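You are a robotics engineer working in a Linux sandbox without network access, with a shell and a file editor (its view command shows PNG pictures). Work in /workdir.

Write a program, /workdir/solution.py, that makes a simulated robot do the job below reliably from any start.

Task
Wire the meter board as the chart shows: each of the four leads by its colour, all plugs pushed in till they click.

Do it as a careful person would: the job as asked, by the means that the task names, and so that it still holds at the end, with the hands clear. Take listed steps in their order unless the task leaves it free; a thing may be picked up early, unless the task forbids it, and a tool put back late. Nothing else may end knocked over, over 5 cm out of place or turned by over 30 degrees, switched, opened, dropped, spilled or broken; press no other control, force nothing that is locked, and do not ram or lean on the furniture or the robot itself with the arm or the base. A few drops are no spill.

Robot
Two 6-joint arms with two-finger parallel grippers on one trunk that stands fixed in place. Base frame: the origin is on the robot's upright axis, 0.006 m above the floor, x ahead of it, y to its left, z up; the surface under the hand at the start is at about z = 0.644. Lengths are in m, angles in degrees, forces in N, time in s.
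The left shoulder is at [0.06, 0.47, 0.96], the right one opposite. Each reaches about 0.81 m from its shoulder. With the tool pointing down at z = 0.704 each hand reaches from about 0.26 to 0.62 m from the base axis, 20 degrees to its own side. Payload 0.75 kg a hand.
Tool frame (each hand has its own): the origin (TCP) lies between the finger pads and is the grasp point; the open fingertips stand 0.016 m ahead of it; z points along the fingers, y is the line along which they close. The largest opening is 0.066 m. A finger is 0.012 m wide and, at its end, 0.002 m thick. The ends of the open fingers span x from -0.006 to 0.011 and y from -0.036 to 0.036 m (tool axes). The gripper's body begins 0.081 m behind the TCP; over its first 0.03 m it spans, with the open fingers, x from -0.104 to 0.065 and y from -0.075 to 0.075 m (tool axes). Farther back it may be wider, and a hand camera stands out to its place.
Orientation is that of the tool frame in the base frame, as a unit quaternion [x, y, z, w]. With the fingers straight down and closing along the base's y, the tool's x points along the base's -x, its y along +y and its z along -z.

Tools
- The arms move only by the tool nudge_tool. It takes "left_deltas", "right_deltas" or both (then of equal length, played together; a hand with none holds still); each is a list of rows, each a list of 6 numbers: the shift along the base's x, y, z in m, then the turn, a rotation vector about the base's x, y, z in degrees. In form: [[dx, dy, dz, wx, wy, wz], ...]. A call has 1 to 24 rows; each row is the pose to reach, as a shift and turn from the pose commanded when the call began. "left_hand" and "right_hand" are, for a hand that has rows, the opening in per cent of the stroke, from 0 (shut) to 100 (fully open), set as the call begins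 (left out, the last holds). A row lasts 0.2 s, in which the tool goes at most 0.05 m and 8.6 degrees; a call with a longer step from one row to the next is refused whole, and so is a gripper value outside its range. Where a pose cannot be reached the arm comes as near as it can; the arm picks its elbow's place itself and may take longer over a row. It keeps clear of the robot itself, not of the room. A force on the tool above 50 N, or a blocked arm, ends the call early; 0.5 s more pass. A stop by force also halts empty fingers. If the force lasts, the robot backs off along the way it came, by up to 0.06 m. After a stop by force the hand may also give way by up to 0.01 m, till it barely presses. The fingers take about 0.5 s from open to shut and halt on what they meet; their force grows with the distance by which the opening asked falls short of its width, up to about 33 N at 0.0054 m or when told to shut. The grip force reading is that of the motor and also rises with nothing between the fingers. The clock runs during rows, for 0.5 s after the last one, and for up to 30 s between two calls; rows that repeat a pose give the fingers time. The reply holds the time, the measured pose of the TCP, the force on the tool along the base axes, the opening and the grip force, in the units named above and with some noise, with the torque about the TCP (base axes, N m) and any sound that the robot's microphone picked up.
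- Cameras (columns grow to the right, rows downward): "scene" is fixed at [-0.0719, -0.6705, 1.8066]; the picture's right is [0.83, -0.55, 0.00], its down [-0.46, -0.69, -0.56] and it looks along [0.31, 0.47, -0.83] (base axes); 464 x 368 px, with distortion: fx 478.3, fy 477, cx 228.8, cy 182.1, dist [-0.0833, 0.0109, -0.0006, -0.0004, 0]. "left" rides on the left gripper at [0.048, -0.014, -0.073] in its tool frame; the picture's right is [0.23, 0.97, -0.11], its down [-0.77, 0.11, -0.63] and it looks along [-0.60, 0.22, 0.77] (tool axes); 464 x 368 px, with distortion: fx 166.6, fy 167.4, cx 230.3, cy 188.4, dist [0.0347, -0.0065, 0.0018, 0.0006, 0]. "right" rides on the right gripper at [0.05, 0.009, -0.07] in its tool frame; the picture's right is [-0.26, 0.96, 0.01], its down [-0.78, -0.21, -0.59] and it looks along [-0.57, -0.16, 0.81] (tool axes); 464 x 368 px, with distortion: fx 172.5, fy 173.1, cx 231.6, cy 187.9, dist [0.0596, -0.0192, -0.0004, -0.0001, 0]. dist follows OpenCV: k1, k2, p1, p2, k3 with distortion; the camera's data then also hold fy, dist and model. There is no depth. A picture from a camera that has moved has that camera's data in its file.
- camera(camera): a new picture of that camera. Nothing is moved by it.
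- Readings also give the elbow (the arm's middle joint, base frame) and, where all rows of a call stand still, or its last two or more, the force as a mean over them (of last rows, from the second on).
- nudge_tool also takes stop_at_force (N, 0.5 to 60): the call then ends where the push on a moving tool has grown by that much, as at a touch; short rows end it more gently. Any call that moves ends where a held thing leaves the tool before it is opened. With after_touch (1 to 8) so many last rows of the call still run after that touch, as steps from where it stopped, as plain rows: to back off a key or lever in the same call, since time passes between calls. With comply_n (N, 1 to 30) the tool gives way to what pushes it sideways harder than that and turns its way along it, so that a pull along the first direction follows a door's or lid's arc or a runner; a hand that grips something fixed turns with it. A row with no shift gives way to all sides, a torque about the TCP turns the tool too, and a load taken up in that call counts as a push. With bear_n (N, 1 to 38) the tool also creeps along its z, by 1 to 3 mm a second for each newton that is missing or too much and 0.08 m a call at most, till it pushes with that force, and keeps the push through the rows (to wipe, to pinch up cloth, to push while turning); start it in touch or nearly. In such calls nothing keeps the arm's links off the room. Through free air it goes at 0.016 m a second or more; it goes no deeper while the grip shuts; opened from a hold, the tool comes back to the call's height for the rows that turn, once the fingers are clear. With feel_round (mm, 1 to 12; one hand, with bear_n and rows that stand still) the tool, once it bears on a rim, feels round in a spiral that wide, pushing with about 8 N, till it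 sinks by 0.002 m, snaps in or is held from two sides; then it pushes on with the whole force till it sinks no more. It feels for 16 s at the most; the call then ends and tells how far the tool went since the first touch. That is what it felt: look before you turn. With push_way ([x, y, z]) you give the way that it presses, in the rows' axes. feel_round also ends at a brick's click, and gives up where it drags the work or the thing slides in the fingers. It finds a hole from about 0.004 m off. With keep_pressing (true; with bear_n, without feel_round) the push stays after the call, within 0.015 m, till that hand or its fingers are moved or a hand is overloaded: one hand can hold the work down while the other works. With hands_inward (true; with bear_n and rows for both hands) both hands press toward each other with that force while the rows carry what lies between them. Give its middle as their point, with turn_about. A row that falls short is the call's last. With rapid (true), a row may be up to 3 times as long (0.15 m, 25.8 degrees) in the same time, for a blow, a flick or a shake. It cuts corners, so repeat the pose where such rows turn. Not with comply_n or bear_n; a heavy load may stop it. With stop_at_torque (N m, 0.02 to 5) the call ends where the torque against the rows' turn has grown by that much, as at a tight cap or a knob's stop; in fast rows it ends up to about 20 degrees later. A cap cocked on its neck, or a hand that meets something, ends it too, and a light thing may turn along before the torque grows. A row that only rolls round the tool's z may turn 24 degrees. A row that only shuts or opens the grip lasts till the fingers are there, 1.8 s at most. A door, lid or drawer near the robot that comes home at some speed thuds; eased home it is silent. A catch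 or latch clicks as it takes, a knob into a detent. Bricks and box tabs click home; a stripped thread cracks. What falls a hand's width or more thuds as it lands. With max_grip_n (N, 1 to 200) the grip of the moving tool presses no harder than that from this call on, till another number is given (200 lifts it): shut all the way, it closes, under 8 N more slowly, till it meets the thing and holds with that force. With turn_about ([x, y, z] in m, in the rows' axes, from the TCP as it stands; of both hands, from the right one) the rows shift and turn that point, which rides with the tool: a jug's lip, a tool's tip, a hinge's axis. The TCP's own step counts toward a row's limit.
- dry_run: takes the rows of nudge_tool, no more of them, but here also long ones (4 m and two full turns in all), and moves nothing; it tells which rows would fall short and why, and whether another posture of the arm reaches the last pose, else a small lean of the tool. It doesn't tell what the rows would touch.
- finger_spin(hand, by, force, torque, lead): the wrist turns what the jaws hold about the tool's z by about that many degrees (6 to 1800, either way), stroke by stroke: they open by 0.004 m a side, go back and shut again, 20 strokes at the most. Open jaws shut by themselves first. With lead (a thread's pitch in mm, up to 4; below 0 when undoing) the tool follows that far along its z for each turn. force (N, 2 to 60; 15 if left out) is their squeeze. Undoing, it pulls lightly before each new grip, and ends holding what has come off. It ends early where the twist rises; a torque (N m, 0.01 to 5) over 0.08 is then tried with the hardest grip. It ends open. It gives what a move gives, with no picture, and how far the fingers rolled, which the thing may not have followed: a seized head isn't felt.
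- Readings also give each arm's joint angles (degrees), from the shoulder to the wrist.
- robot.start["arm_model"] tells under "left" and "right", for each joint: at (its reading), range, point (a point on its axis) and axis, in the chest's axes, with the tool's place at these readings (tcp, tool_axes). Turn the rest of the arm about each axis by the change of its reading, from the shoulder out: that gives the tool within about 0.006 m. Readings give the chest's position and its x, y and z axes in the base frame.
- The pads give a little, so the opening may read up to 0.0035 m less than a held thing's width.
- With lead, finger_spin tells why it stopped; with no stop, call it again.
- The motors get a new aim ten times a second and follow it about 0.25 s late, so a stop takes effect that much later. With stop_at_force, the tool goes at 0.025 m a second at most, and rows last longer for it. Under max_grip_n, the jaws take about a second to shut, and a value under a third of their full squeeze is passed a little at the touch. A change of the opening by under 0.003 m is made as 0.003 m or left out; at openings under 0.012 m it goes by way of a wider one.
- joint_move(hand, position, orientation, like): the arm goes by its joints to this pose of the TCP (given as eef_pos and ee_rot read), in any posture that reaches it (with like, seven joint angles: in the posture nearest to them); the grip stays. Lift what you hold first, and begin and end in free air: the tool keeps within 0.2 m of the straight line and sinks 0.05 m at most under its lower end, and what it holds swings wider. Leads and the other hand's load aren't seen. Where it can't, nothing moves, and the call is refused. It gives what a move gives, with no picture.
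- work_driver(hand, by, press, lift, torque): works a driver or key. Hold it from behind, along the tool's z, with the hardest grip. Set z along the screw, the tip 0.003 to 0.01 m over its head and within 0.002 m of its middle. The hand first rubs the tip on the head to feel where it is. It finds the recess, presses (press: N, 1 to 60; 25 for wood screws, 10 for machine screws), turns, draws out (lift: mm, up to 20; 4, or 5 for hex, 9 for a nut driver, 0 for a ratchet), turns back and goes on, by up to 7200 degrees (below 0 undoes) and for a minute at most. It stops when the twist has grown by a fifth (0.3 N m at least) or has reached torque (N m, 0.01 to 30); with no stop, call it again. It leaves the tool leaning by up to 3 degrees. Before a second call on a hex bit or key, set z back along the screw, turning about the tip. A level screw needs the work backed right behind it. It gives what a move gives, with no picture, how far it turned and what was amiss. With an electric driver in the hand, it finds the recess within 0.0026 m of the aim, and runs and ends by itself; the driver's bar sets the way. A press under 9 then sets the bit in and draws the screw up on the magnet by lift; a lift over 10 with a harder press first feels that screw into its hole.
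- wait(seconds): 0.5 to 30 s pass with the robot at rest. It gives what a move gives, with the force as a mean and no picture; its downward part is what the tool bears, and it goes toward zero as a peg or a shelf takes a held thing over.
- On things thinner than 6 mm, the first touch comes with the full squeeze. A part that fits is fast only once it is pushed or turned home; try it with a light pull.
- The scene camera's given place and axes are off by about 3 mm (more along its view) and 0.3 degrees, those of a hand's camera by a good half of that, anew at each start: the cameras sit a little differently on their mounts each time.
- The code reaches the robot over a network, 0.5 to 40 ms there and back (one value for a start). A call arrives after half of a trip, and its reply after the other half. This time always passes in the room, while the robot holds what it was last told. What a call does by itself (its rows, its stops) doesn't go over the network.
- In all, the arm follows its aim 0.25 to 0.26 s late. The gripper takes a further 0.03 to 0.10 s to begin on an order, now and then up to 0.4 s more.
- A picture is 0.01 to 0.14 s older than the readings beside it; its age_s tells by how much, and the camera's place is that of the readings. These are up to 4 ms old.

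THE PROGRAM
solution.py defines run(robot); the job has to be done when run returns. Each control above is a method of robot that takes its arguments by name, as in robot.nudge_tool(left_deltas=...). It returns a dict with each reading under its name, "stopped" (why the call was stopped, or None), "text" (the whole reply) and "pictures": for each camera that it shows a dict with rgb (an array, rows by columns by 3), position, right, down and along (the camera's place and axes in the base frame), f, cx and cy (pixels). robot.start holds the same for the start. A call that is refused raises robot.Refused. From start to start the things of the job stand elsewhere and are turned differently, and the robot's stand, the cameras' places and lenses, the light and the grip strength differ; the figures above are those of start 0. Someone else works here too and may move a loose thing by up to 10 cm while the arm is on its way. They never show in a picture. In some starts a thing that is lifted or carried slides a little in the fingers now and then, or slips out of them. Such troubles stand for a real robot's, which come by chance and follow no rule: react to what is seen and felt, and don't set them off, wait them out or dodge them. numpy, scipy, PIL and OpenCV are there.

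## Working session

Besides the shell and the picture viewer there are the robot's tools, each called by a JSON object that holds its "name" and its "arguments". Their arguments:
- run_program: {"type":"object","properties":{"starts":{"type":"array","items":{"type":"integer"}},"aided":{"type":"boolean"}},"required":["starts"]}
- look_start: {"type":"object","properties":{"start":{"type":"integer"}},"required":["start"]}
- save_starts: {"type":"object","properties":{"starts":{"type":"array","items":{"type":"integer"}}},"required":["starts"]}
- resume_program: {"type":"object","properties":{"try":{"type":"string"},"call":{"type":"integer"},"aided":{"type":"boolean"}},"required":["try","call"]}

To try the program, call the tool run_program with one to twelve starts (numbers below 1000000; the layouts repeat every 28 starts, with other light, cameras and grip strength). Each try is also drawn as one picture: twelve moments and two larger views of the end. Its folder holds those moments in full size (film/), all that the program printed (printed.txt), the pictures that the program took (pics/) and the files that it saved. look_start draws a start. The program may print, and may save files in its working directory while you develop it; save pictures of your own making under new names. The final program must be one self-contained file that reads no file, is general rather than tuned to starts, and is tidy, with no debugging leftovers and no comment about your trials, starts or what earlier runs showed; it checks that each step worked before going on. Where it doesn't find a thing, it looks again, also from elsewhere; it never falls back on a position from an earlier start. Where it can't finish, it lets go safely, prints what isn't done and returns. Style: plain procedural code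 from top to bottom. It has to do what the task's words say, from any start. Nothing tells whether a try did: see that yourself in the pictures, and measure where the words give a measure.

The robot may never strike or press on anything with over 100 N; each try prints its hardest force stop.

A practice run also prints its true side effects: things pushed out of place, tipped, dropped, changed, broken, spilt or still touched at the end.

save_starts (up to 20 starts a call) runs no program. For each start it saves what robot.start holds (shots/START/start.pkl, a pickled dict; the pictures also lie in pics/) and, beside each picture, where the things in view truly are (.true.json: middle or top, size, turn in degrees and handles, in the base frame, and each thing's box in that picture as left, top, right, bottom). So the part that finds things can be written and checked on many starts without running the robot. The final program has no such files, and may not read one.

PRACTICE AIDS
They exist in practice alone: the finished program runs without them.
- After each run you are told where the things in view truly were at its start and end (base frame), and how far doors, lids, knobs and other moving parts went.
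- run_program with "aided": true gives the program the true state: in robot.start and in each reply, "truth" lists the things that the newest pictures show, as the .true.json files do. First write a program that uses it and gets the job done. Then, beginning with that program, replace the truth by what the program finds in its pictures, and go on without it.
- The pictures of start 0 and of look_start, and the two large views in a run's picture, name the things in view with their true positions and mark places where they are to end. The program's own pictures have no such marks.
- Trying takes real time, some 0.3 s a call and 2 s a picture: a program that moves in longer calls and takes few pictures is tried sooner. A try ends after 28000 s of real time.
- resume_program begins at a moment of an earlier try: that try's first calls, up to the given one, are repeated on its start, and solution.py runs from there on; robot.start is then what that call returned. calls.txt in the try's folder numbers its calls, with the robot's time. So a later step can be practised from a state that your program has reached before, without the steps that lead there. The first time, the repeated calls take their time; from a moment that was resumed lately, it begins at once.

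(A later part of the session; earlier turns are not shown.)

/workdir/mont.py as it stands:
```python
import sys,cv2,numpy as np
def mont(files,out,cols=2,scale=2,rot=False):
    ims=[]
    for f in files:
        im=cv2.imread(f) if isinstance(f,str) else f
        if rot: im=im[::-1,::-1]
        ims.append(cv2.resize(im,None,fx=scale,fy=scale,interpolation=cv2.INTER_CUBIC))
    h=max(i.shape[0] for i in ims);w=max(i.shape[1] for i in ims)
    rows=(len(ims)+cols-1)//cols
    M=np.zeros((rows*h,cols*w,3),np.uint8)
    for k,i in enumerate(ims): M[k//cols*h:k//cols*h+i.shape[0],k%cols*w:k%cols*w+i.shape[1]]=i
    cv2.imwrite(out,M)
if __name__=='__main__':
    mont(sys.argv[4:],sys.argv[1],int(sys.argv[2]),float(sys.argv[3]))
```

View /workdir/v/a.png

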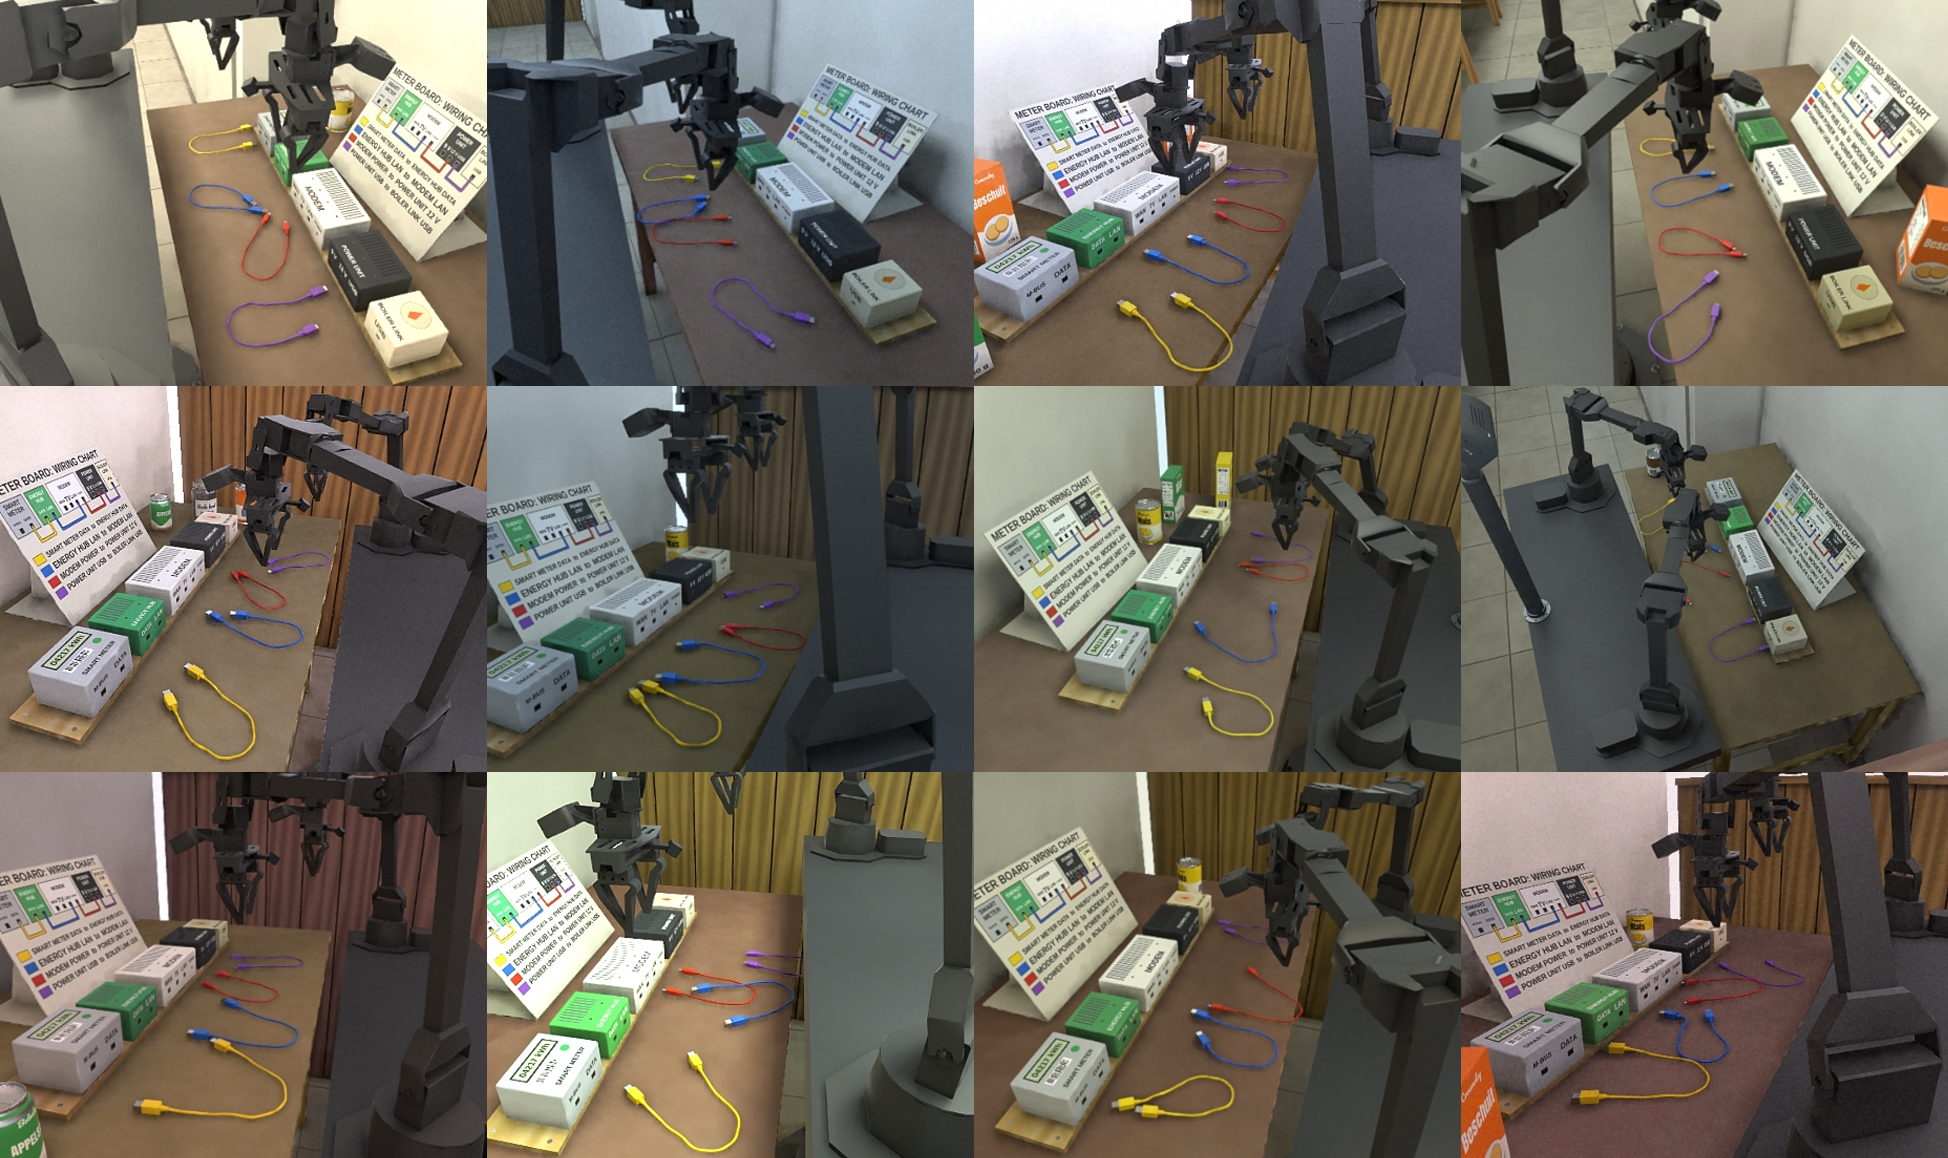

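View /workdir/v/b.png

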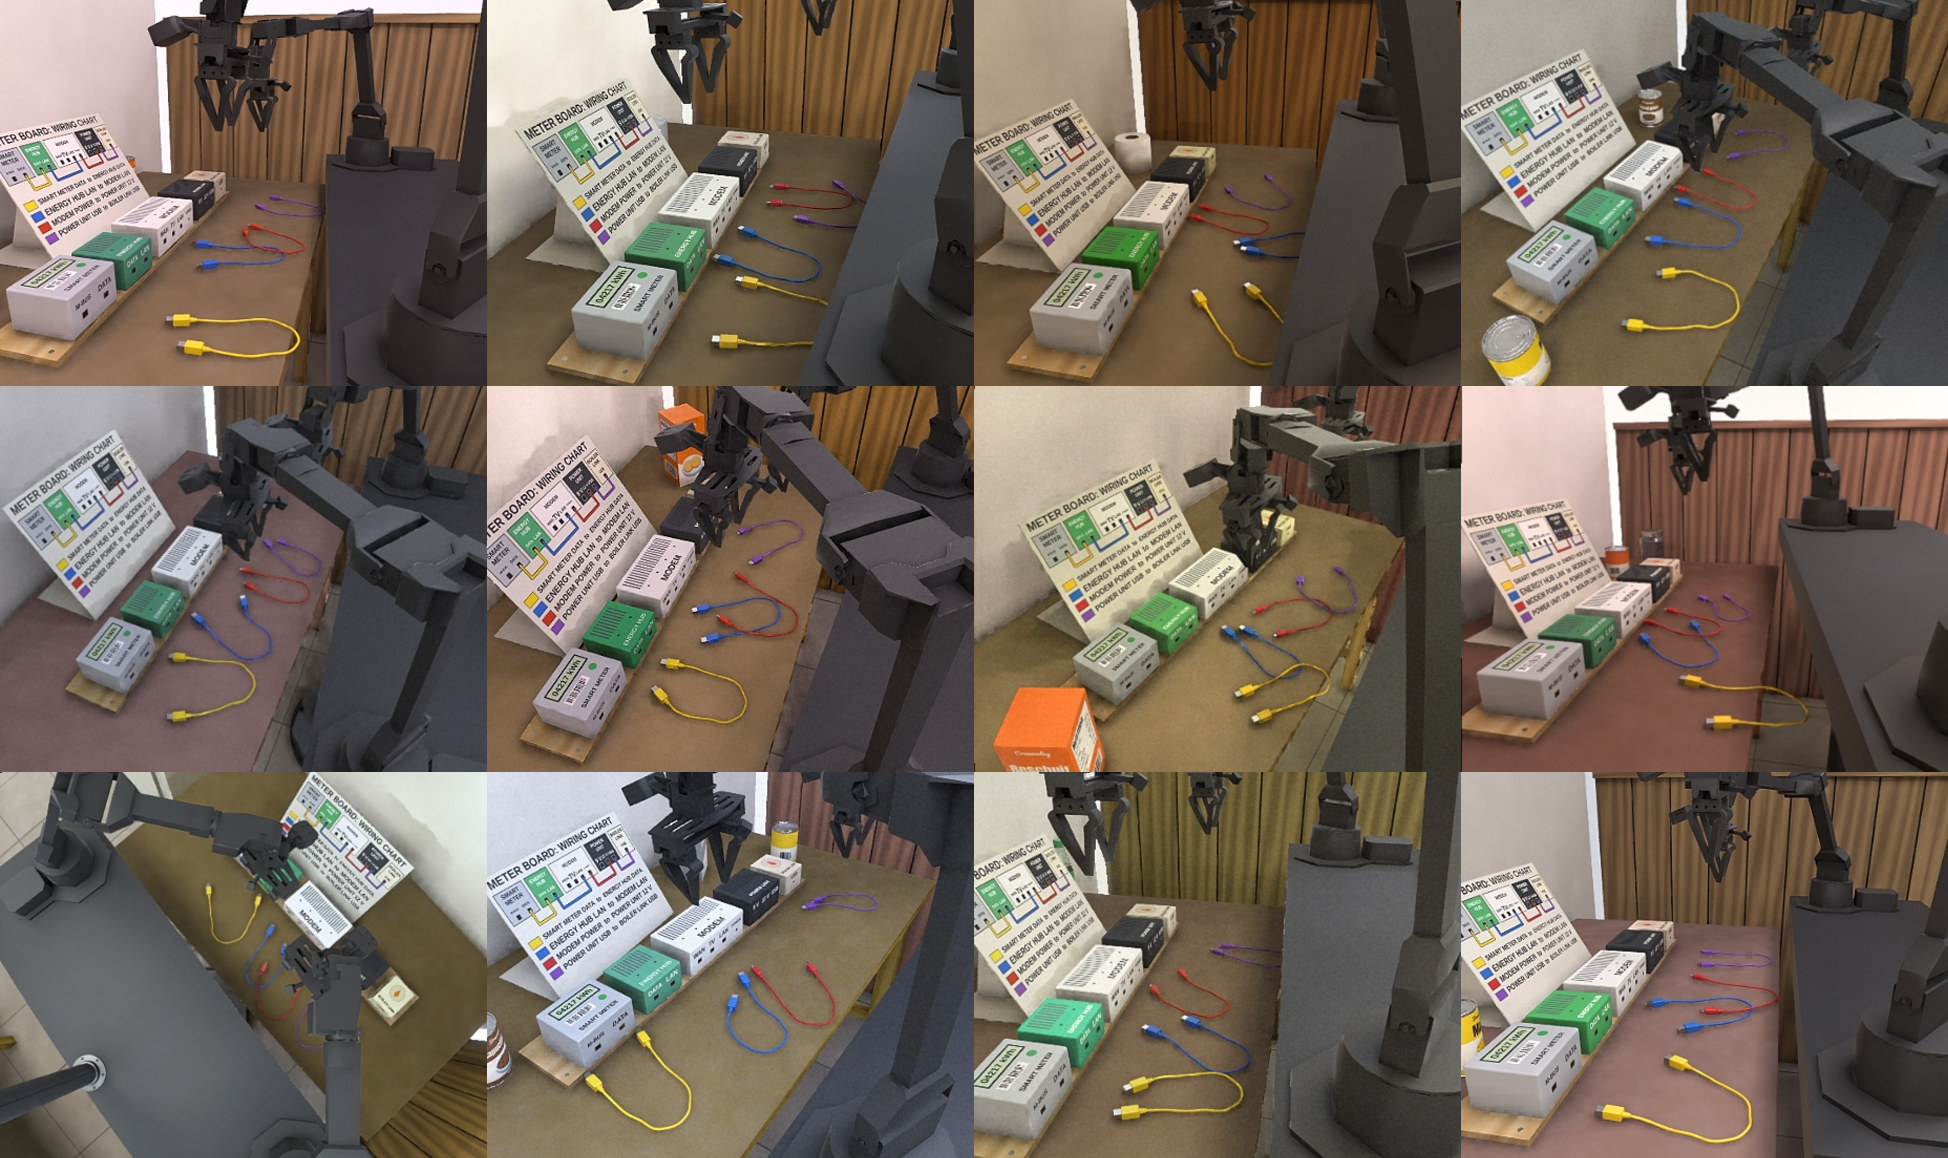

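```bash
cd /workdir; cat > st.py <<'E'
import json,pickle,numpy as np
names=set()
for s in range(40):
    T={}
    for c in ['scene','left','right']:
        for t in json.load(open(f'shots/{s}/pics/000_{c}.true.json'))['things']:
            T[(t['name'],tuple(t.get('centre',t.get('top',[0]))))]=t
    names|={k[0] for k in T}
    st=pickle.load(open(f'shots/{s}/start.pkl','rb'))
    pl=[t for t in T.values() if 'plug' in t['name']]
    ch=[t for t in T.values() if 'chart' in t['name']][0]
    print(s,'z',ch['foot_top_z'][0],'hz',round(st['left_eef_pos'][2]-ch['foot_top_z'][0],2),'ch',ch['centre'][:2],ch['yaw'],' '.join(f"{t['name'][0]}{'s' if 'small' in t['name'] else ''}({t['centre'][0]:.2f},{t['centre'][1]:.2f},{t['yaw']+90:.0f})" for t in pl))
print(names)
E
python3 st.py | cut -c1-220 | head -32; python3 st.py | tail -1
python3 - <<'E'
import json,pickle,numpy as np
from scipy.spatial.transform import Rotation as R
for s in list(range(0,8))+[28,29]:
    T={}
    for c in ['scene','left','right']:
        for t in json.load(open(f'/workdir/shots/{s}/pics/000_{c}.true.json'))['things']:
            if 'plug' in t['name']: T[t['name']]=t['size']
    st=pickle.load(open(f'/workdir/shots/{s}/start.pkl','rb'))
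    print(s,[T[k] for k in sorted(T)])
    for h in ['left','right']:
        p=st['pictures'][h];Rt=R.from_quat(st[h+'_ee_rot']).as_matrix()
        print('   ',h,np.round(Rt.T@(p['position']-st[h+'_eef_pos']),3),np.round(Rt.T@p['along'],2),np.round(Rt.T@p['right'],2),p['f'])
E
```

```text
0 z 0.644 hz 0.31 ch [0.703, -0.194] -94.0 y(0.36,0.26,3) y(0.40,0.23,23) b(0.39,0.11,23) b(0.41,0.06,7) r(0.40,-0.03,-60) r(0.34,-0.08,-16) p(0.34,-0.24,58) ps(0.39,-0.36,43)
0 z 0.644 hz 0.31 ch [0.703, -0.194] -94.0 y(0.36,0.26,3) y(0.40,0.23,23) b(0.39,0.11,23) b(0.41,0.06,7) r(0.40,-0.03,-60) r(0.34,-0.08,-16) p(0.34,-0.24,58) ps(0.39,-0.36,43)
0 [[0.015, 0.013, 0.047], [0.013, 0.01, 0.039], [0.016, 0.01, 0.043], [0.012, 0.012, 0.044], [0.015, 0.013, 0.047]]
    left [ 0.047 -0.014 -0.073] [-0.6   0.22  0.77] [ 0.23  0.97 -0.11] 166.6
    right [ 0.052  0.009 -0.071] [-0.57 -0.16  0.81] [-0.26  0.96  0.01] 172.5
1 [[0.017, 0.015, 0.055], [0.014, 0.011, 0.045], [0.018, 0.012, 0.051], [0.014, 0.014, 0.051], [0.017, 0.015, 0.055]]
    left [ 0.054 -0.009 -0.075] [-0.57  0.22  0.8 ] [ 0.29  0.95 -0.05] 165.6
    right [ 0.053  0.009 -0.072] [-0.59 -0.11  0.8 ] [-0.2   0.98 -0.02] 132.0
2 [[0.016, 0.014, 0.052], [0.013, 0.01, 0.044], [0.017, 0.011, 0.048], [0.013, 0.013, 0.049], [0.016, 0.014, 0.052]]
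    left [ 0.044 -0.013 -0.071] [-0.61  0.12  0.78] [0.23 0.97 0.03] 165.1
    right [ 0.05   0.014 -0.07 ] [-0.54 -0.14  0.83] [-0.18  0.98  0.04] 151.3
3 [[0.017, 0.015, 0.053], [0.015, 0.012, 0.05], [0.018, 0.011, 0.049], [0.014, 0.014, 0.049], [0.017, 0.015, 0.053]]
    left [ 0.046 -0.01  -0.071] [-0.62  0.13  0.78] [ 0.18  0.98 -0.03] 156.5
    right [ 0.048  0.017 -0.075] [-0.52 -0.11  0.85] [-0.28  0.96 -0.04] 159.0
4 [[0.015, 0.013, 0.047], [0.014, 0.011, 0.038], [0.016, 0.01, 0.043], [0.012, 0.012, 0.044], [0.015, 0.013, 0.047]]
    left [ 0.046 -0.014 -0.076] [-0.52  0.11  0.85] [0.25 0.97 0.02] 158.0
    right [ 0.054  0.008 -0.073] [-0.54 -0.1   0.84] [-0.26  0.96 -0.05] 134.1
5 [[0.015, 0.013, 0.049], [0.013, 0.01, 0.044], [0.016, 0.011, 0.045], [0.012, 0.012, 0.045], [0.015, 0.013, 0.049]]
    left [ 0.047 -0.011 -0.074] [-0.6   0.16  0.78] [ 0.18  0.98 -0.07] 174.6
    right [ 0.05   0.015 -0.071] [-0.6  -0.11  0.79] [-0.18  0.98  0.01] 135.4
6 [[0.017, 0.015, 0.053], [0.014, 0.011, 0.045], [0.018, 0.011, 0.049], [0.013, 0.013, 0.049], [0.017, 0.015, 0.053]]
    left [ 0.053 -0.015 -0.074] [-0.51  0.21  0.83] [ 0.27  0.96 -0.07] 149.8
    right [ 0.057  0.01  -0.074] [-0.6  -0.18  0.78] [-0.31  0.95 -0.01] 130.6
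7 [[0.015, 0.013, 0.049], [0.014, 0.011, 0.04], [0.016, 0.011, 0.045], [0.012, 0.012, 0.045], [0.015, 0.013, 0.049]]
    left [ 0.05  -0.017 -0.07 ] [-0.59  0.14  0.79] [ 0.2   0.98 -0.02] 175.9
    right [ 0.049  0.011 -0.071] [-0.51 -0.2   0.83] [-0.28  0.96  0.06] 189.2
28 [[0.015, 0.013, 0.047], [0.013, 0.01, 0.039], [0.016, 0.01, 0.043], [0.012, 0.012, 0.044], [0.015, 0.013, 0.047]]
    left [ 0.053 -0.011 -0.073] [-0.6   0.22  0.77] [ 0.34  0.94 -0.  ] 163.5
    right [ 0.047  0.009 -0.072] [-0.62 -0.13  0.77] [-0.27  0.96 -0.05] 171.5
29 [[0.017, 0.015, 0.055], [0.014, 0.011, 0.045], [0.018, 0.012, 0.051], [0.014, 0.014, 0.051], [0.017, 0.015, 0.055]]
    left [ 0.05  -0.014 -0.075] [-0.59  0.14  0.8 ] [0.24 0.97 0.01] 172.8
    right [ 0.046  0.016 -0.071] [-0.63 -0.15  0.76] [-0.32  0.94 -0.08] 141.9Traceback (most recent call last):
  File "/workdir/st.py", line 11, in <module>
    ch=[t for t in T.values() if 'chart' in t['name']][0]
       ~~~~~~~~~~~~~~~~~~~~~~~~~~~~~~~~~~~~~~~~~~~~~~~^^^
IndexError: list index out of range
Traceback (most recent call last):
  File "/workdir/st.py", line 11, in <module>
    ch=[t for t in T.values() if 'chart' in t['name']][0]
       ~~~~~~~~~~~~~~~~~~~~~~~~~~~~~~~~~~~~~~~~~~~~~~~^^^
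IndexError: list index out of range
```

```bash
cd /workdir; cat > st.py <<'E'
import json,pickle,numpy as np
names=set()
for s in range(30):
    T={}
    for c in ['scene','left','right']:
        for t in json.load(open(f'shots/{s}/pics/000_{c}.true.json'))['things']:
            T[(t['name'],tuple(t.get('centre',t.get('top',[0]))))]=t
    names|={k[0] for k in T}
    st=pickle.load(open(f'shots/{s}/start.pkl','rb'))
    pl=[t for t in T.values() if 'plug' in t['name']]
    z=min(t['foot_top_z'][0] for t in pl)
    print(s,'z',z,'hz',round(st['left_eef_pos'][2]-z,2),' '.join(f"{t['name'][0]}{'s' if 'small' in t['name'] else ''}({t['centre'][0]:.2f},{t['centre'][1]:.2f},{t['yaw']+90:.0f}{'' if t['tilt']==90 else ',T%d'%t['tilt']})" for t in pl))
print(names)
E
python3 st.py
```

```text
0 z 0.644 hz 0.31 y(0.36,0.26,3) y(0.40,0.23,23) b(0.39,0.11,23) b(0.41,0.06,7) r(0.40,-0.03,-60) r(0.34,-0.08,-16) p(0.34,-0.24,58) ps(0.39,-0.36,43)
1 z 0.767 hz 0.25 y(0.41,0.28,8) y(0.42,0.17,29) b(0.47,0.20,-17) b(0.46,0.10,1) r(0.40,0.02,39) r(0.41,-0.08,13) p(0.48,-0.26,3) ps(0.38,-0.44,-53)
2 z 0.775 hz 0.31 y(0.38,0.32,-18) y(0.40,0.23,6) b(0.37,0.03,50) b(0.36,-0.03,62) r(0.52,-0.19,-39) r(0.43,-0.22,16) p(0.43,-0.28,-18) ps(0.32,-0.36,-18)
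3 z 0.705 hz 0.38 y(0.44,0.26,-6) y(0.44,0.18,-19) b(0.39,0.00,70) b(0.46,-0.05,70) r(0.48,-0.19,-20) r(0.44,-0.22,-4) p(0.41,-0.29,49) ps(0.43,-0.35,21)
4 z 0.651 hz 0.35 y(0.46,0.39,8) y(0.44,0.30,0) b(0.39,0.08,-64) b(0.40,0.04,-26) r(0.41,0.01,49) r(0.45,-0.03,78) p(0.45,-0.21,12) ps(0.41,-0.29,13)
5 z 0.747 hz 0.27 y(0.46,0.28,-13) y(0.37,0.23,-31) b(0.38,0.13,-12) b(0.36,0.09,43,T85) r(0.40,0.03,-14) r(0.39,-0.05,-21) p(0.45,-0.29,-36) ps(0.37,-0.32,-59)
6 z 0.721 hz 0.25 y(0.43,0.30,-18) y(0.35,0.25,-17) b(0.47,0.13,-9) b(0.40,0.05,-12) r(0.39,-0.09,-25) r(0.41,-0.16,5) p(0.42,-0.29,25) ps(0.46,-0.40,12)
7 z 0.756 hz 0.31 y(0.41,0.29,-24) y(0.43,0.26,-5) b(0.41,0.15,-4) b(0.45,0.09,17) r(0.42,-0.09,-47) r(0.43,-0.11,-16) p(0.36,-0.16,38) ps(0.36,-0.24,69)
8 z 0.846 hz 0.26 y(0.45,0.42,-46) y(0.44,0.34,-25) b(0.47,0.15,-25) b(0.41,0.12,8) r(0.48,-0.06,-53) r(0.46,-0.07,-29) p(0.38,-0.13,48) ps(0.40,-0.18,51)
9 z 0.743 hz 0.31 y(0.42,0.19,-34) y(0.41,0.16,-8) b(0.40,0.12,16) b(0.42,0.00,33) r(0.37,-0.08,-22) r(0.37,-0.10,22) p(0.33,-0.24,59) ps(0.43,-0.27,52)
10 z 0.847 hz 0.3 y(0.39,0.47,-64) y(0.45,0.38,-21) b(0.48,0.21,-48) b(0.31,0.09,-83) r(0.40,-0.09,-14) r(0.43,-0.12,10) p(0.40,-0.16,7) ps(0.43,-0.34,-10)
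11 z 0.733 hz 0.31 y(0.37,0.40,24) y(0.36,0.28,-8) b(0.39,0.12,-45) b(0.45,0.11,-57) r(0.43,-0.01,-43) r(0.27,-0.07,-79) p(0.43,-0.22,2) ps(0.43,-0.33,5)
12 z 0.82 hz 0.26 y(0.43,0.45,7) y(0.38,0.25,-23) b(0.43,0.23,1) b(0.41,0.07,-26) r(0.50,-0.01,-33) r(0.49,-0.09,-14) p(0.45,-0.17,23) ps(0.49,-0.24,13)
13 z 0.66 hz 0.29 y(0.43,0.32,-38) y(0.35,0.23,-56) b(0.29,0.11,30) b(0.38,0.01,26,T89) r(0.43,0.03,-11) r(0.42,-0.06,-11) p(0.28,-0.11,-17) ps(0.28,-0.16,4)
14 z 0.828 hz 0.26 y(0.43,0.36,15) y(0.48,0.36,33) b(0.41,0.16,-42) b(0.44,0.08,-7) r(0.41,0.04,6) r(0.38,-0.12,-35) p(0.50,-0.30,-21) ps(0.53,-0.34,8)
15 z 0.72 hz 0.25 y(0.46,0.34,29) y(0.51,0.20,16) b(0.48,0.04,3) b(0.40,0.01,-58) r(0.46,-0.04,43) r(0.52,-0.14,42) p(0.48,-0.28,-38) ps(0.38,-0.35,-42)
16 z 0.744 hz 0.31 y(0.36,0.38,-1) y(0.40,0.32,14) b(0.40,0.12,32) b(0.44,0.03,2) r(0.36,-0.06,-72,T89) r(0.34,-0.10,-22) p(0.35,-0.25,-47) ps(0.32,-0.34,-12)
17 z 0.635 hz 0.33 y(0.33,0.33,17) y(0.35,0.19,4) b(0.41,0.15,-6) b(0.41,0.04,-17) r(0.40,-0.09,13) r(0.41,-0.17,13) p(0.32,-0.04,-5) ps(0.29,-0.23,-44)
18 z 0.648 hz 0.36 y(0.35,0.17,-46) y(0.26,0.12,-40) b(0.29,-0.00,-3) b(0.32,-0.03,38) r(0.45,-0.11,-15) r(0.45,-0.16,-12) p(0.42,-0.28,-57) ps(0.34,-0.39,-57)
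19 z 0.792 hz 0.31 y(0.41,0.46,18) y(0.41,0.32,35) b(0.49,0.25,18) b(0.50,0.10,4) r(0.53,0.05,0) r(0.49,-0.05,-10) p(0.46,-0.17,50) ps(0.49,-0.31,53)
20 z 0.758 hz 0.3 y(0.43,0.44,24) y(0.49,0.31,12) b(0.49,0.20,-30) b(0.40,0.12,-61) r(0.40,0.06,-19) r(0.43,0.01,-1) p(0.40,-0.12,-46) ps(0.36,-0.14,-11)
21 z 0.741 hz 0.33 y(0.43,0.36,-22) y(0.45,0.29,13) b(0.40,0.20,40) b(0.46,0.14,40) r(0.40,0.15,-15,T88) r(0.42,0.01,-20) p(0.41,-0.06,65) ps(0.48,-0.15,61)
22 z 0.704 hz 0.27 y(0.31,0.25,57) y(0.36,0.22,57,T89) b(0.47,0.09,-21) b(0.44,0.07,-7) r(0.37,0.04,51) r(0.45,-0.01,70) p(0.42,-0.17,-69,T89) ps(0.34,-0.26,-29)
23 z 0.664 hz 0.34 y(0.30,0.26,8) y(0.35,0.15,-16) b(0.47,-0.01,-58) b(0.38,-0.09,-64,T89) r(0.48,-0.10,-26) r(0.45,-0.17,-25) p(0.38,-0.27,-43) ps(0.32,-0.29,-61)
24 z 0.642 hz 0.28 y(0.33,0.25,58) y(0.43,0.13,38) b(0.40,0.03,25) b(0.40,-0.04,46) r(0.31,-0.05,25,T87) r(0.41,-0.14,23) p(0.41,-0.21,-2) ps(0.41,-0.37,-19)
25 z 0.704 hz 0.33 y(0.51,0.50,-8) y(0.52,0.38,-20) b(0.44,0.21,-67) b(0.46,0.14,-35) r(0.46,0.11,-25) r(0.37,0.03,-33) p(0.49,-0.19,56) ps(0.49,-0.23,71)
26 z 0.663 hz 0.36 y(0.38,0.35,20) y(0.38,0.29,41) b(0.39,0.15,-24) b(0.33,0.11,-26) r(0.43,0.00,-54) r(0.39,-0.07,-53) p(0.33,-0.20,-27) ps(0.31,-0.23,2)
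27 z 0.724 hz 0.35 y(0.44,0.46,-3) y(0.37,0.31,-25) b(0.37,0.19,32) b(0.47,0.09,30) r(0.34,0.11,8,T89) r(0.40,-0.07,-21) p(0.40,-0.17,11) ps(0.41,-0.27,4)
28 z 0.644 hz 0.33 y(0.39,0.28,15) y(0.41,0.23,26) b(0.39,0.11,23) b(0.41,0.06,7) r(0.40,-0.03,-59) r(0.34,-0.08,-17) p(0.34,-0.24,56) ps(0.39,-0.36,41)
29 z 0.767 hz 0.33 y(0.41,0.28,8) y(0.42,0.17,28) b(0.47,0.20,-15) b(0.45,0.10,2) r(0.40,0.02,39) r(0.41,-0.08,13) p(0.48,-0.26,3) ps(0.38,-0.44,-53)
{'purple small usb plug', 'yellow network plug', 'yellow patch lead', 'wiring chart', 'toilet roll', 'food tin', 'red patch lead', 'preserving jar', 'purple usb plug', 'blue network plug', 'purple patch lead', 'red power plug', 'food carton', 'blue patch lead'}
```

```bash
cd /workdir; cat > solution.py <<'E'
import numpy as np, pickle, time
from scipy.spatial.transform import Rotation as Rot
LOG=[]
def tool_rot(yaw,pitch):
    return (Rot.from_euler('z',yaw,degrees=True)*Rot.from_euler('y',-pitch,degrees=True)*Rot.from_quat([0,1,0,0]))
def run(robot):
    st={'r':robot.start}
    cmd={h:[np.array(robot.start[h+'_eef_pos']),Rot.from_quat(robot.start[h+'_ee_rot'])] for h in('left','right')}
    def go(h,p,R,**kw):
        dp=np.array(p)-cmd[h][0]; dr=(R*cmd[h][1].inv()).as_rotvec(degrees=True)
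        n=int(max(1,np.ceil(np.linalg.norm(dp)/0.03),np.ceil(np.linalg.norm(dr)/7)))
        rows=[list(map(float,np.r_[dp,dr]*(i+1)/n)) for i in range(n)]
        t=time.time()
        r=robot.nudge_tool(**{h+'_deltas':rows},**kw)
        cmd[h]=[np.array(p),R]
        e=np.array(r[h+'_eef_pos'])-p; er=(Rot.from_quat(r[h+'_ee_rot'])*R.inv()).as_rotvec(degrees=True)
        print('go',h,np.round(p,4),'err',np.round(e*1000,1),np.round(er,1),'F',r[h+'_ft_force'],r['stopped'],list(r['pictures']),round(time.time()-t,2),r['time_s'])
        LOG.append(('go',h,p,R.as_quat(),r))
        return r
    def pic(c):
        t=time.time()
        r=robot.camera(camera=c); LOG.append(('pic',c,r)); print('pic',c,round(time.time()-t,2),r.get('time_s'))
        return r
    T=robot.start['truth']; print(T if not isinstance(T,list) else T[:2])
    z=0.644
    r=go('left',[0.40,0.22,z+0.15],tool_rot(0,0)); print(r['text'])
    print(pic('left')['text'])
    for y in (0.25,0.15,0.05):
        go('left',[0.45,y,z+0.08],tool_rot(0,15)); pic('left')
    go('left',[0.402,0.228,z+0.07],tool_rot(23,0)); pic('left')
    go('left',[0.402,0.228,z+0.04],tool_rot(23,0)); pic('left')
    go('left',[0.402,0.228,z+0.04],tool_rot(-50,20)); pic('left')
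    go('left',[0.40,0.22,z+0.08],tool_rot(0,15))
    p=np.array([0.40,0.22,z+0.08])
    for ax in range(3):
        for d in [1]*6+[-1]*8:
            p=p.copy();p[ax]+=d*0.001
            go('left',p,tool_rot(0,15))
    go('left',[0.35,0.35,z+0.25],tool_rot(0,0))
    for y in (-0.05,-0.15,-0.25,-0.33):
        go('right',[0.43,y,z+0.08],tool_rot(0,15)); pic('right')
    for (x,y,a) in [(0.341,-0.238,58),(0.386,-0.359,43),(0.342,-0.083,-16)]:
        go('right',[x,y,z+0.045],tool_rot(a,0)); pic('right')
        go('right',[x,y,z+0.045],tool_rot(a-70 if a>0 else a+70,20)); pic('right')
    pic('scene')
    pickle.dump(LOG,open('log.pkl','wb'))
E
```

```text
(no output)
```

{"name": "run_program", "arguments": {"starts": [0], "aided": true}}

```text
start 0: the program ran to its end; ended at 68 s after 79 calls; force stops 0; side effects: none; picture: runs/004_start0/film.png
truly, at the start (base frame, m): yellow patch lead middle [0.288, 0.21, 0.647]; yellow network plug middle [0.357, 0.258, 0.651], turned -87.0 degrees; yellow network plug middle [0.402, 0.228, 0.651], turned -67.0 degrees; blue patch lead middle [0.309, 0.04, 0.647]; blue network plug middle [0.385, 0.108, 0.651], turned -67.0 degrees; blue network plug middle [0.405, 0.06, 0.651], turned -83.0 degrees; red patch lead middle [0.29, -0.009, 0.649]; red power plug middle [0.395, -0.033, 0.65], turned -150.0 degrees; red power plug middle [0.342, -0.083, 0.65], turned -106.0 degrees; purple patch lead middle [0.29, -0.354, 0.647]; purple usb plug middle [0.341, -0.238, 0.649], turned -32.0 degrees; purple small usb plug middle [0.386, -0.359, 0.65], turned -47.0 degrees; wiring chart middle [0.703, -0.194, 0.766], turned -94.0 degrees
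truly, at the end (base frame, m): yellow patch lead middle [0.288, 0.21, 0.647]; yellow network plug middle [0.357, 0.258, 0.651], turned -87.0 degrees; yellow network plug middle [0.402, 0.228, 0.651], turned -67.0 degrees; blue patch lead middle [0.309, 0.04, 0.647]; blue network plug middle [0.385, 0.108, 0.651], turned -67.0 degrees; blue network plug middle [0.405, 0.06, 0.651], turned -83.0 degrees; red patch lead middle [0.29, -0.009, 0.649]; red power plug middle [0.395, -0.033, 0.65], turned -150.0 degrees; red power plug middle [0.342, -0.083, 0.65], turned -106.0 degrees; purple patch lead middle [0.29, -0.354, 0.647]; purple usb plug middle [0.341, -0.238, 0.649], turned -32.0 degrees; purple small usb plug middle [0.386, -0.359, 0.65], turned -47.0 degrees; wiring chart middle [0.703, -0.194, 0.766], turned -94.0 degrees
3 -6.9] [ 0.7  1.  -0.4] F [-0.9, 1.3, -6.2] None [] 0.42 36.8
go left [0.398 0.218 0.729] err [-6.7  6.9 -6.5] [ 0.6  0.9 -0.3] F [0.8, 0.7, -5.7] None [] 0.63 37.5
go left [0.398 0.218 0.73 ] err [-6.6  6.9 -7.1] [ 0.7  0.7 -0.3] F [0.5, -0.4, -6.2] None [] 0.45 38.2
go left [0.398 0.218 0.729] err [-6.6  6.8 -5.9] [ 0.6  0.7 -0.3] F [2.0, -1.7, -5.9] None [] 0.46 39.0
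go left [0.398 0.218 0.728] err [-6.5  6.8 -4.9] [ 0.6  0.7 -0.4] F [2.7, -1.4, -3.5] None [] 0.45 39.7
go left [0.398 0.218 0.727] err [-6.2  7.  -3.8] [ 0.6  0.6 -0.3] F [1.6, -2.3, -2.9] None [] 0.44 40.4
go left [0.398 0.218 0.726] err [-6.2  6.9 -2.8] [ 0.7  0.6 -0.3] F [0.2, -1.1, -3.2] None [] 0.44 41.1
go left [0.398 0.218 0.725] err [-5.9  6.4 -1.7] [ 0.6  0.6 -0.3] F [1.5, 0.8, -1.1] None [] 0.42 41.9
go left [0.398 0.218 0.724] err [-5.5  5.7 -0.3] [ 0.4  0.4 -0.3] F [1.1, 0.1, -1.9] None [] 0.63 42.6
go left [0.398 0.218 0.723] err [-5.4  5.4  0.7] [ 0.4  0.4 -0.3] F [-0.5, 0.8, 0.0] None [] 0.41 43.3
go left [0.398 0.218 0.722] err [-4.7  5.2  1.7] [ 0.2  0.2 -0.3] F [0.8, 0.0, 0.3] None [] 0.41 44.0
go left [0.35  0.35  0.894] err [-2.6 -0.7 -1.9] [0.  0.7 0. ] F [0.0, -0.1, -4.8] None [] 1.24 46.2
go right [ 0.43  -0.05   0.724] err [-2.1 -6.2  0.9] [-0.3  0.1  0.2] F [-5.5, -7.9, 3.2] None [] 1.56 48.9
pic right 0.56 None
go right [ 0.43  -0.15   0.724] err [ -7.2  -6.  -14.3] [-0.9  1.  -0. ] F [5.3, 6.6, -5.4] None [] 0.85 50.2
pic right 0.36 None
go right [ 0.43  -0.25   0.724] err [ -6.4  -2.4 -10.1] [-0.5  1.1 -0.1] F [5.6, 3.6, -5.8] None [] 0.79 51.6
pic right 0.35 None
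go right [ 0.43  -0.33   0.724] err [-6.7 -2.1 -8.6] [-0.3  1.1  0.2] F [4.5, 2.8, -5.3] None [] 0.72 52.7
pic right 0.34 None
go right [ 0.341 -0.238  0.689] err [-2.6 -4.2  4.5] [ 0.6  0.3 -0.4] F [-4.5, -4.4, 3.8] None [] 1.31 55.0
pic right 0.57 None
go right [ 0.341 -0.238  0.689] err [-0.7 -0.4  2.6] [ 0.3 -0.6  0.3] F [1.9, 2.8, -1.2] None [] 1.52 57.8
pic right 0.36 None
go right [ 0.386 -0.359  0.689] err [-5.  -1.7  2.2] [ 0.9  0.6 -0. ] F [-4.8, -1.1, 2.4] None [] 1.43 60.1
pic right 0.5 None
go right [ 0.386 -0.359  0.689] err [-0.2  0.2  2.7] [-0.1 -0.5  0.3] F [3.4, 1.2, -1.4] None [] 1.56 62.9
pic right 0.36 None
go right [ 0.342 -0.083  0.689] err [-2.1 -5.5  2.4] [-0.6 -0.7 -0.3] F [-5.0, -7.3, 3.5] None [] 1.75 65.5
pic right 0.55 None
go right [ 0.342 -0.083  0.689] err [ -5.9  -7.8 -12.9] [-1.   1.4  0.2] F [4.2, 5.4, -5.7] None [] 1.61 68.4
pic right 0.42 None
pic scene 0.32 None
```

```bash
cd /workdir; ls runs/004_start0 runs/004_start0/pics | head -40; cut -c1-200 runs/004_start0/printed.txt | head -85
```

```text
runs/004_start0:
calls.txt
film
film.png
log.pkl
pics
printed.txt
solution.py

runs/004_start0/pics:
000_left.json
000_left.png
000_right.json
000_right.png
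000_scene.json
000_scene.png
002_left.json
002_left.png
004_left.json
004_left.png
006_left.json
006_left.png
009_left.json
009_left.png
011_left.json
011_left.png
013_left.json
013_left.png
016_left.json
016_left.png
069_right.json
069_right.png
071_right.json
071_right.png
073_right.json
073_right.png
075_right.json
075_right.png
078_right.json
078_right.png
[{'name': 'yellow patch lead', 'centre': [0.288, 0.21, 0.647], 'corners': [[0.382, 0.219, 0.651], [0.335, 0.257, 0.651], [0.227, 0.218, 0.646], [0.25, 0.171, 0.646]], 'top_z': 0.651}, {'name': 'yellow
go left [0.4   0.22  0.794] err [ 1.  -2.  11.7] [-0.6 -0.7 -0.1] F [0.8, -1.7, 3.1] None [] 1.27 1.9
time_s: 1.9
left_eef_pos: [0.401, 0.218, 0.8057]
left_ee_rot: [0.001, 1.0, -0.005, 0.006]
left_ft_force: [0.8, -1.7, 3.1]
left_ft_torque: [0.06, 0.18, 0.06]
left_gripper_width: 0.066
left_grip_force: 0.0
left_joint angles: [36.4, 27.5, 0.0, 102.6, 0.2, 49.1, 36.2]
left_elbow: [0.2139, 0.3561, 1.1989]
right_eef_pos: [0.3688, -0.2507, 0.9513]
right_ee_rot: [-0.001, 1.0, -0.004, -0.004]
right_ft_force: [-1.2, 0.5, -1.7]
right_ft_torque: [0.09, -0.02, -0.03]
right_gripper_width: 0.066
right_grip_force: 0.0
right_joint angles: [35.5, 7.4, 0.0, 101.8, -0.1, 71.5, 35.3]
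right_elbow: [0.1399, -0.4131, 1.2502]
left joints allow a turn about the tool's z of: [210.0, -140.0]
chest position: [-0.0, -0.0001, 0.9599]
chest axes: [[1.0, 0.0, 0.0], [0.0, 1.0, 0.0], [0.0, 0.0, 1.0]]
pic left 0.65 None
taken
go left [0.45  0.25  0.724] err [ 0.5 -0.6 11.3] [-0.8 -0.4 -0.2] F [1.4, -2.0, 2.6] None [] 0.82 3.3
pic left 0.42 None
go left [0.45  0.15  0.724] err [-0.9  5.3  6.9] [-0.5 -0.3 -0.3] F [-5.0, 6.3, 2.8] None [] 0.75 4.6
pic left 0.41 None
go left [0.45  0.05  0.724] err [-0.4  3.8  4.1] [-0.3 -0.3 -0.4] F [-6.6, 7.8, 2.7] None [] 0.77 6.0
pic left 0.49 None
go left [0.402 0.228 0.714] err [-7.8  5.6 -7.4] [ 1.1  0.8 -0.5] F [5.7, -4.5, -5.8] None [] 1.13 7.9
pic left 0.36 None
go left [0.402 0.228 0.684] err [-5.   4.3  8.7] [ 0.  -0.6 -0.3] F [-4.5, 2.3, 3.7] None [] 0.46 8.7
pic left 0.33 None
go left [0.402 0.228 0.684] err [-8.3  3.5 -5.4] [-0.2  1.8 -1.1] F [4.7, -3.5, -7.3] None [] 1.5 11.4
pic left 0.53 None
go left [0.4   0.22  0.724] err [-8.2  9.1 -8.2] [ 0.6  1.1 -0.4] F [0.2, 0.0, -5.3] None [] 1.12 13.6
go left [0.401 0.22  0.724] err [-8.2  8.2 -7.6] [ 0.7  1.  -0.3] F [-0.5, 1.7, -4.2] None [] 0.39 14.3
go left [0.402 0.22  0.724] err [-7.1  6.8 -6.2] [ 0.5  0.7 -0.3] F [-1.4, 1.6, -4.2] None [] 0.39 15.0
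go left [0.403 0.22  0.724] err [-8.1  6.8 -6.2] [ 0.5  0.7 -0.3] F [-1.2, 2.4, -4.4] None [] 0.4 15.8
go left [0.404 0.22  0.724] err [-8.4  5.9 -5.7] [ 0.5  0.7 -0.4] F [-1.4, 2.0, -4.0] None [] 0.4 16.5
go left [0.405 0.22  0.724] err [-8.9  5.4 -5.3] [ 0.4  0.7 -0.6] F [-2.2, 1.4, -3.7] None [] 0.54 17.2
go left [0.406 0.22  0.724] err [-8.5  5.7 -5. ] [ 0.4  0.7 -0.6] F [-2.0, 1.7, -3.1] None [] 0.41 17.9
go left [0.405 0.22  0.724] err [-7.5  5.7 -5. ] [ 0.4  0.7 -0.6] F [-1.8, 1.3, -3.8] None [] 0.38 18.7
go left [0.404 0.22  0.724] err [-6.5  5.7 -5. ] [ 0.4  0.7 -0.6] F [0.3, 0.3, -4.4] None [] 0.4 19.4
go left [0.403 0.22  0.724] err [-5.4  5.7 -5. ] [ 0.5  0.7 -0.5] F [1.7, -1.6, -4.8] None [] 0.39 20.1
go left [0.402 0.22  0.724] err [-4.3  5.8 -5. ] [ 0.4  0.6 -0.3] F [5.2, -3.5, -4.6] None [] 0.4 20.8
go left [0.401 0.22  0.724] err [-4.3  5.6 -5.1] [ 0.5  0.6 -0.3] F [4.6, -3.1, -5.2] None [] 0.41 21.6
go left [0.4   0.22  0.724] err [-5.   5.9 -5.5] [ 0.6  0.7 -0.3] F [4.8, -3.4, -5.6] None [] 0.57 22.3
go left [0.399 0.22  0.724] err [-4.3  5.5 -5.8] [ 0.6  0.7 -0.4] F [5.3, -3.8, -4.4] None [] 0.41 23.0
go left [0.398 0.22  0.724] err [-4.7  5.9 -5.7] [ 0.7  0.7 -0.3] F [5.5, -4.4, -5.7] None [] 0.37 23.7
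go left [0.398 0.221 0.724] err [-5.6  5.4 -5.5] [ 0.7  0.7 -0.4] F [4.5, -5.1, -4.9] None [] 0.38 24.5
go left [0.398 0.222 0.724] err [-6.   4.9 -6. ] [ 0.6  0.7 -0.5] F [5.0, -4.6, -5.6] None [] 0.39 25.2
go left [0.398 0.223 0.724] err [-5.9  3.9 -5.9] [ 0.6  0.7 -0.4] F [5.7, -4.9, -6.5] None [] 0.38 25.9
go left [0.398 0.224 0.724] err [-6.8  4.7 -5.7] [ 0.6  0.7 -0.4] F [4.8, -5.2, -5.8] None [] 0.38 26.6
go left [0.398 0.225 0.724] err [-6.9  4.  -5.7] [ 0.6  0.7 -0.4] F [4.8, -4.7, -5.4] None [] 0.56 27.4
go left [0.398 0.226 0.724] err [-7.4  4.4 -6.5] [ 0.8  0.7 -0.6] F [5.7, -4.5, -5.5] None [] 0.38 28.1
go left [0.398 0.225 0.724] err [-7.4  5.4 -6.4] [ 0.8  0.7 -0.6] F [2.9, -3.2, -5.3] None [] 0.38 28.8
go left [0.398 0.224 0.724] err [-7.4  6.4 -6.4] [ 0.8  0.7 -0.6] F [3.7, -3.3, -4.4] None [] 0.4 29.5
go left [0.398 0.223 0.724] err [-7.4  7.4 -6.4] [ 0.8  0.7 -0.6] F [1.7, -0.7, -3.7] None [] 0.4 30.3
go left [0.398 0.222 0.724] err [-7.7  7.9 -6.4] [ 0.6  0.7 -0.4] F [-0.7, 1.7, -4.5] None [] 0.39 31.0
go left [0.398 0.221 0.724] err [-7.8  8.5 -5.9] [ 0.6  0.7 -0.5] F [-0.8, 2.1, -4.1] None [] 0.4 31.7
go left [0.398 0.22  0.724] err [-7.3  7.2 -5.1] [ 0.5  0.6 -0.5] F [-2.0, 1.7, -3.1] None [] 0.59 32.4
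go left [0.398 0.219 0.724] err [-7.2  8.1 -5. ] [ 0.5  0.6 -0.5] F [-1.5, 1.7, -4.0] None [] 0.4 33.2
go left [0.398 0.218 0.724] err [-6.6  7.  -4.1] [ 0.4  0.6 -0.6] F [-0.9, 1.2, -4.3] None [] 0.45 33.9
go left [0.398 0.218 0.725] err [-6.4  6.8 -4.8] [ 0.5  0.6 -0.3] F [-1.7, 2.5, -3.8] None [] 0.43 34.6
go left [0.398 0.218 0.726] err [-6.6  7.  -5.8] [ 0.6  0.7 -0.3] F [-0.1, 2.5, -5.0] None [] 0.42 35.3
go left [0.398 0.218 0.727] err [-6.9  7.2 -6.9] [ 0.6  0.7 -0.4] F [-0.1, 0.3, -5.4] None [] 0.42 36.1
go left [0.398 0.218 0.728] err [-7.3  7.3 -6.9] [ 0.7  1.  -0.4] F [-0.9, 1.3, -6.2] None [] 0.42 36.8
go left [0.398 0.218 0.729] err [-6.7  6.9 -6.5] [ 0.6  0.9 -0.3] F [0.8, 0.7, -5.7] None [] 0.63 37.5
go left [0.398 0.218 0.73 ] err [-6.6  6.9 -7.1] [ 0.7  0.7 -0.3] F [0.5, -0.4, -6.2] None [] 0.45 38.2
go left [0.398 0.218 0.729] err [-6.6  6.8 -5.9] [ 0.6  0.7 -0.3] F [2.0, -1.7, -5.9] None [] 0.46 39.0
go left [0.398 0.218 0.728] err [-6.5  6.8 -4.9] [ 0.6  0.7 -0.4] F [2.7, -1.4, -3.5] None [] 0.45 39.7
go left [0.398 0.218 0.727] err [-6.2  7.  -3.8] [ 0.6  0.6 -0.3] F [1.6, -2.3, -2.9] None [] 0.44 40.4
go left [0.398 0.218 0.726] err [-6.2  6.9 -2.8] [ 0.7  0.6 -0.3] F [0.2, -1.1, -3.2] None [] 0.44 41.1
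go left [0.398 0.218 0.725] err [-5.9  6.4 -1.7] [ 0.6  0.6 -0.3] F [1.5, 0.8, -1.1] None [] 0.42 41.9
go left [0.398 0.218 0.724] err [-5.5  5.7 -0.3] [ 0.4  0.4 -0.3] F [1.1, 0.1, -1.9] None [] 0.63 42.6
go left [0.398 0.218 0.723] err [-5.4  5.4  0.7] [ 0.4  0.4 -0.3] F [-0.5, 0.8, 0.0] None [] 0.41 43.3
go left [0.398 0.218 0.722] err [-4.7  5.2  1.7] [ 0.2  0.2 -0.3] F [0.8, 0.0, 0.3] None [] 0.41 44.0
go left [0.35  0.35  0.894] err [-2.6 -0.7 -1.9] [0.  0.7 0. ] F [0.0, -0.1, -4.8] None [] 1.24 46.2
go right [ 0.43  -0.05   0.724] err [-2.1 -6.2  0.9] [-0.3  0.1  0.2] F [-5.5, -7.9, 3.2] None [] 1.56 48.9
pic right 0.56 None
go right [ 0.43  -0.15   0.724] err [ -7.2  -6.  -14.3] [-0.9  1.  -0. ] F [5.3, 6.6, -5.4] None [] 0.85 50.2
pic right 0.36 None
go right [ 0.43  -0.25   0.724] err [ -6.4  -2.4 -10.1] [-0.5  1.1 -0.1] F [5.6, 3.6, -5.8] None [] 0.79 51.6
```

```bash
cd /workdir; cat > mp.py <<'E'
import sys,glob
from mont import mont
# mp.py out cols scale run pattern...
run=sys.argv[4]
d=glob.glob(f'runs/{run}*')[0]
fs=[]
for p in sys.argv[5:]: fs+=sorted(glob.glob(f'{d}/pics/{p}*.png'))
print([f.split('/')[-1] for f in fs])
mont(fs,sys.argv[1],int(sys.argv[2]),float(sys.argv[3]),rot=True)
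E
ls runs/004_start0/pics/*.png | xargs -n1 basename | tr '\n' ' '; python3 mp.py v/a.png 2 2 004 004 006 011 013;  python3 mp.py v/b.png 2 2 004 069 071 073 075
```

```text
000_left.png 000_right.png 000_scene.png 002_left.png 004_left.png 006_left.png 009_left.png 011_left.png 013_left.png 016_left.png 069_right.png 071_right.png 073_right.png 075_right.png 078_right.png 080_right.png 083_right.png 085_right.png 088_right.png 090_right.png 091_scene.png ['004_left.png', '006_left.png', '011_left.png', '013_left.png']
['069_right.png', '071_right.png', '073_right.png', '075_right.png']
```

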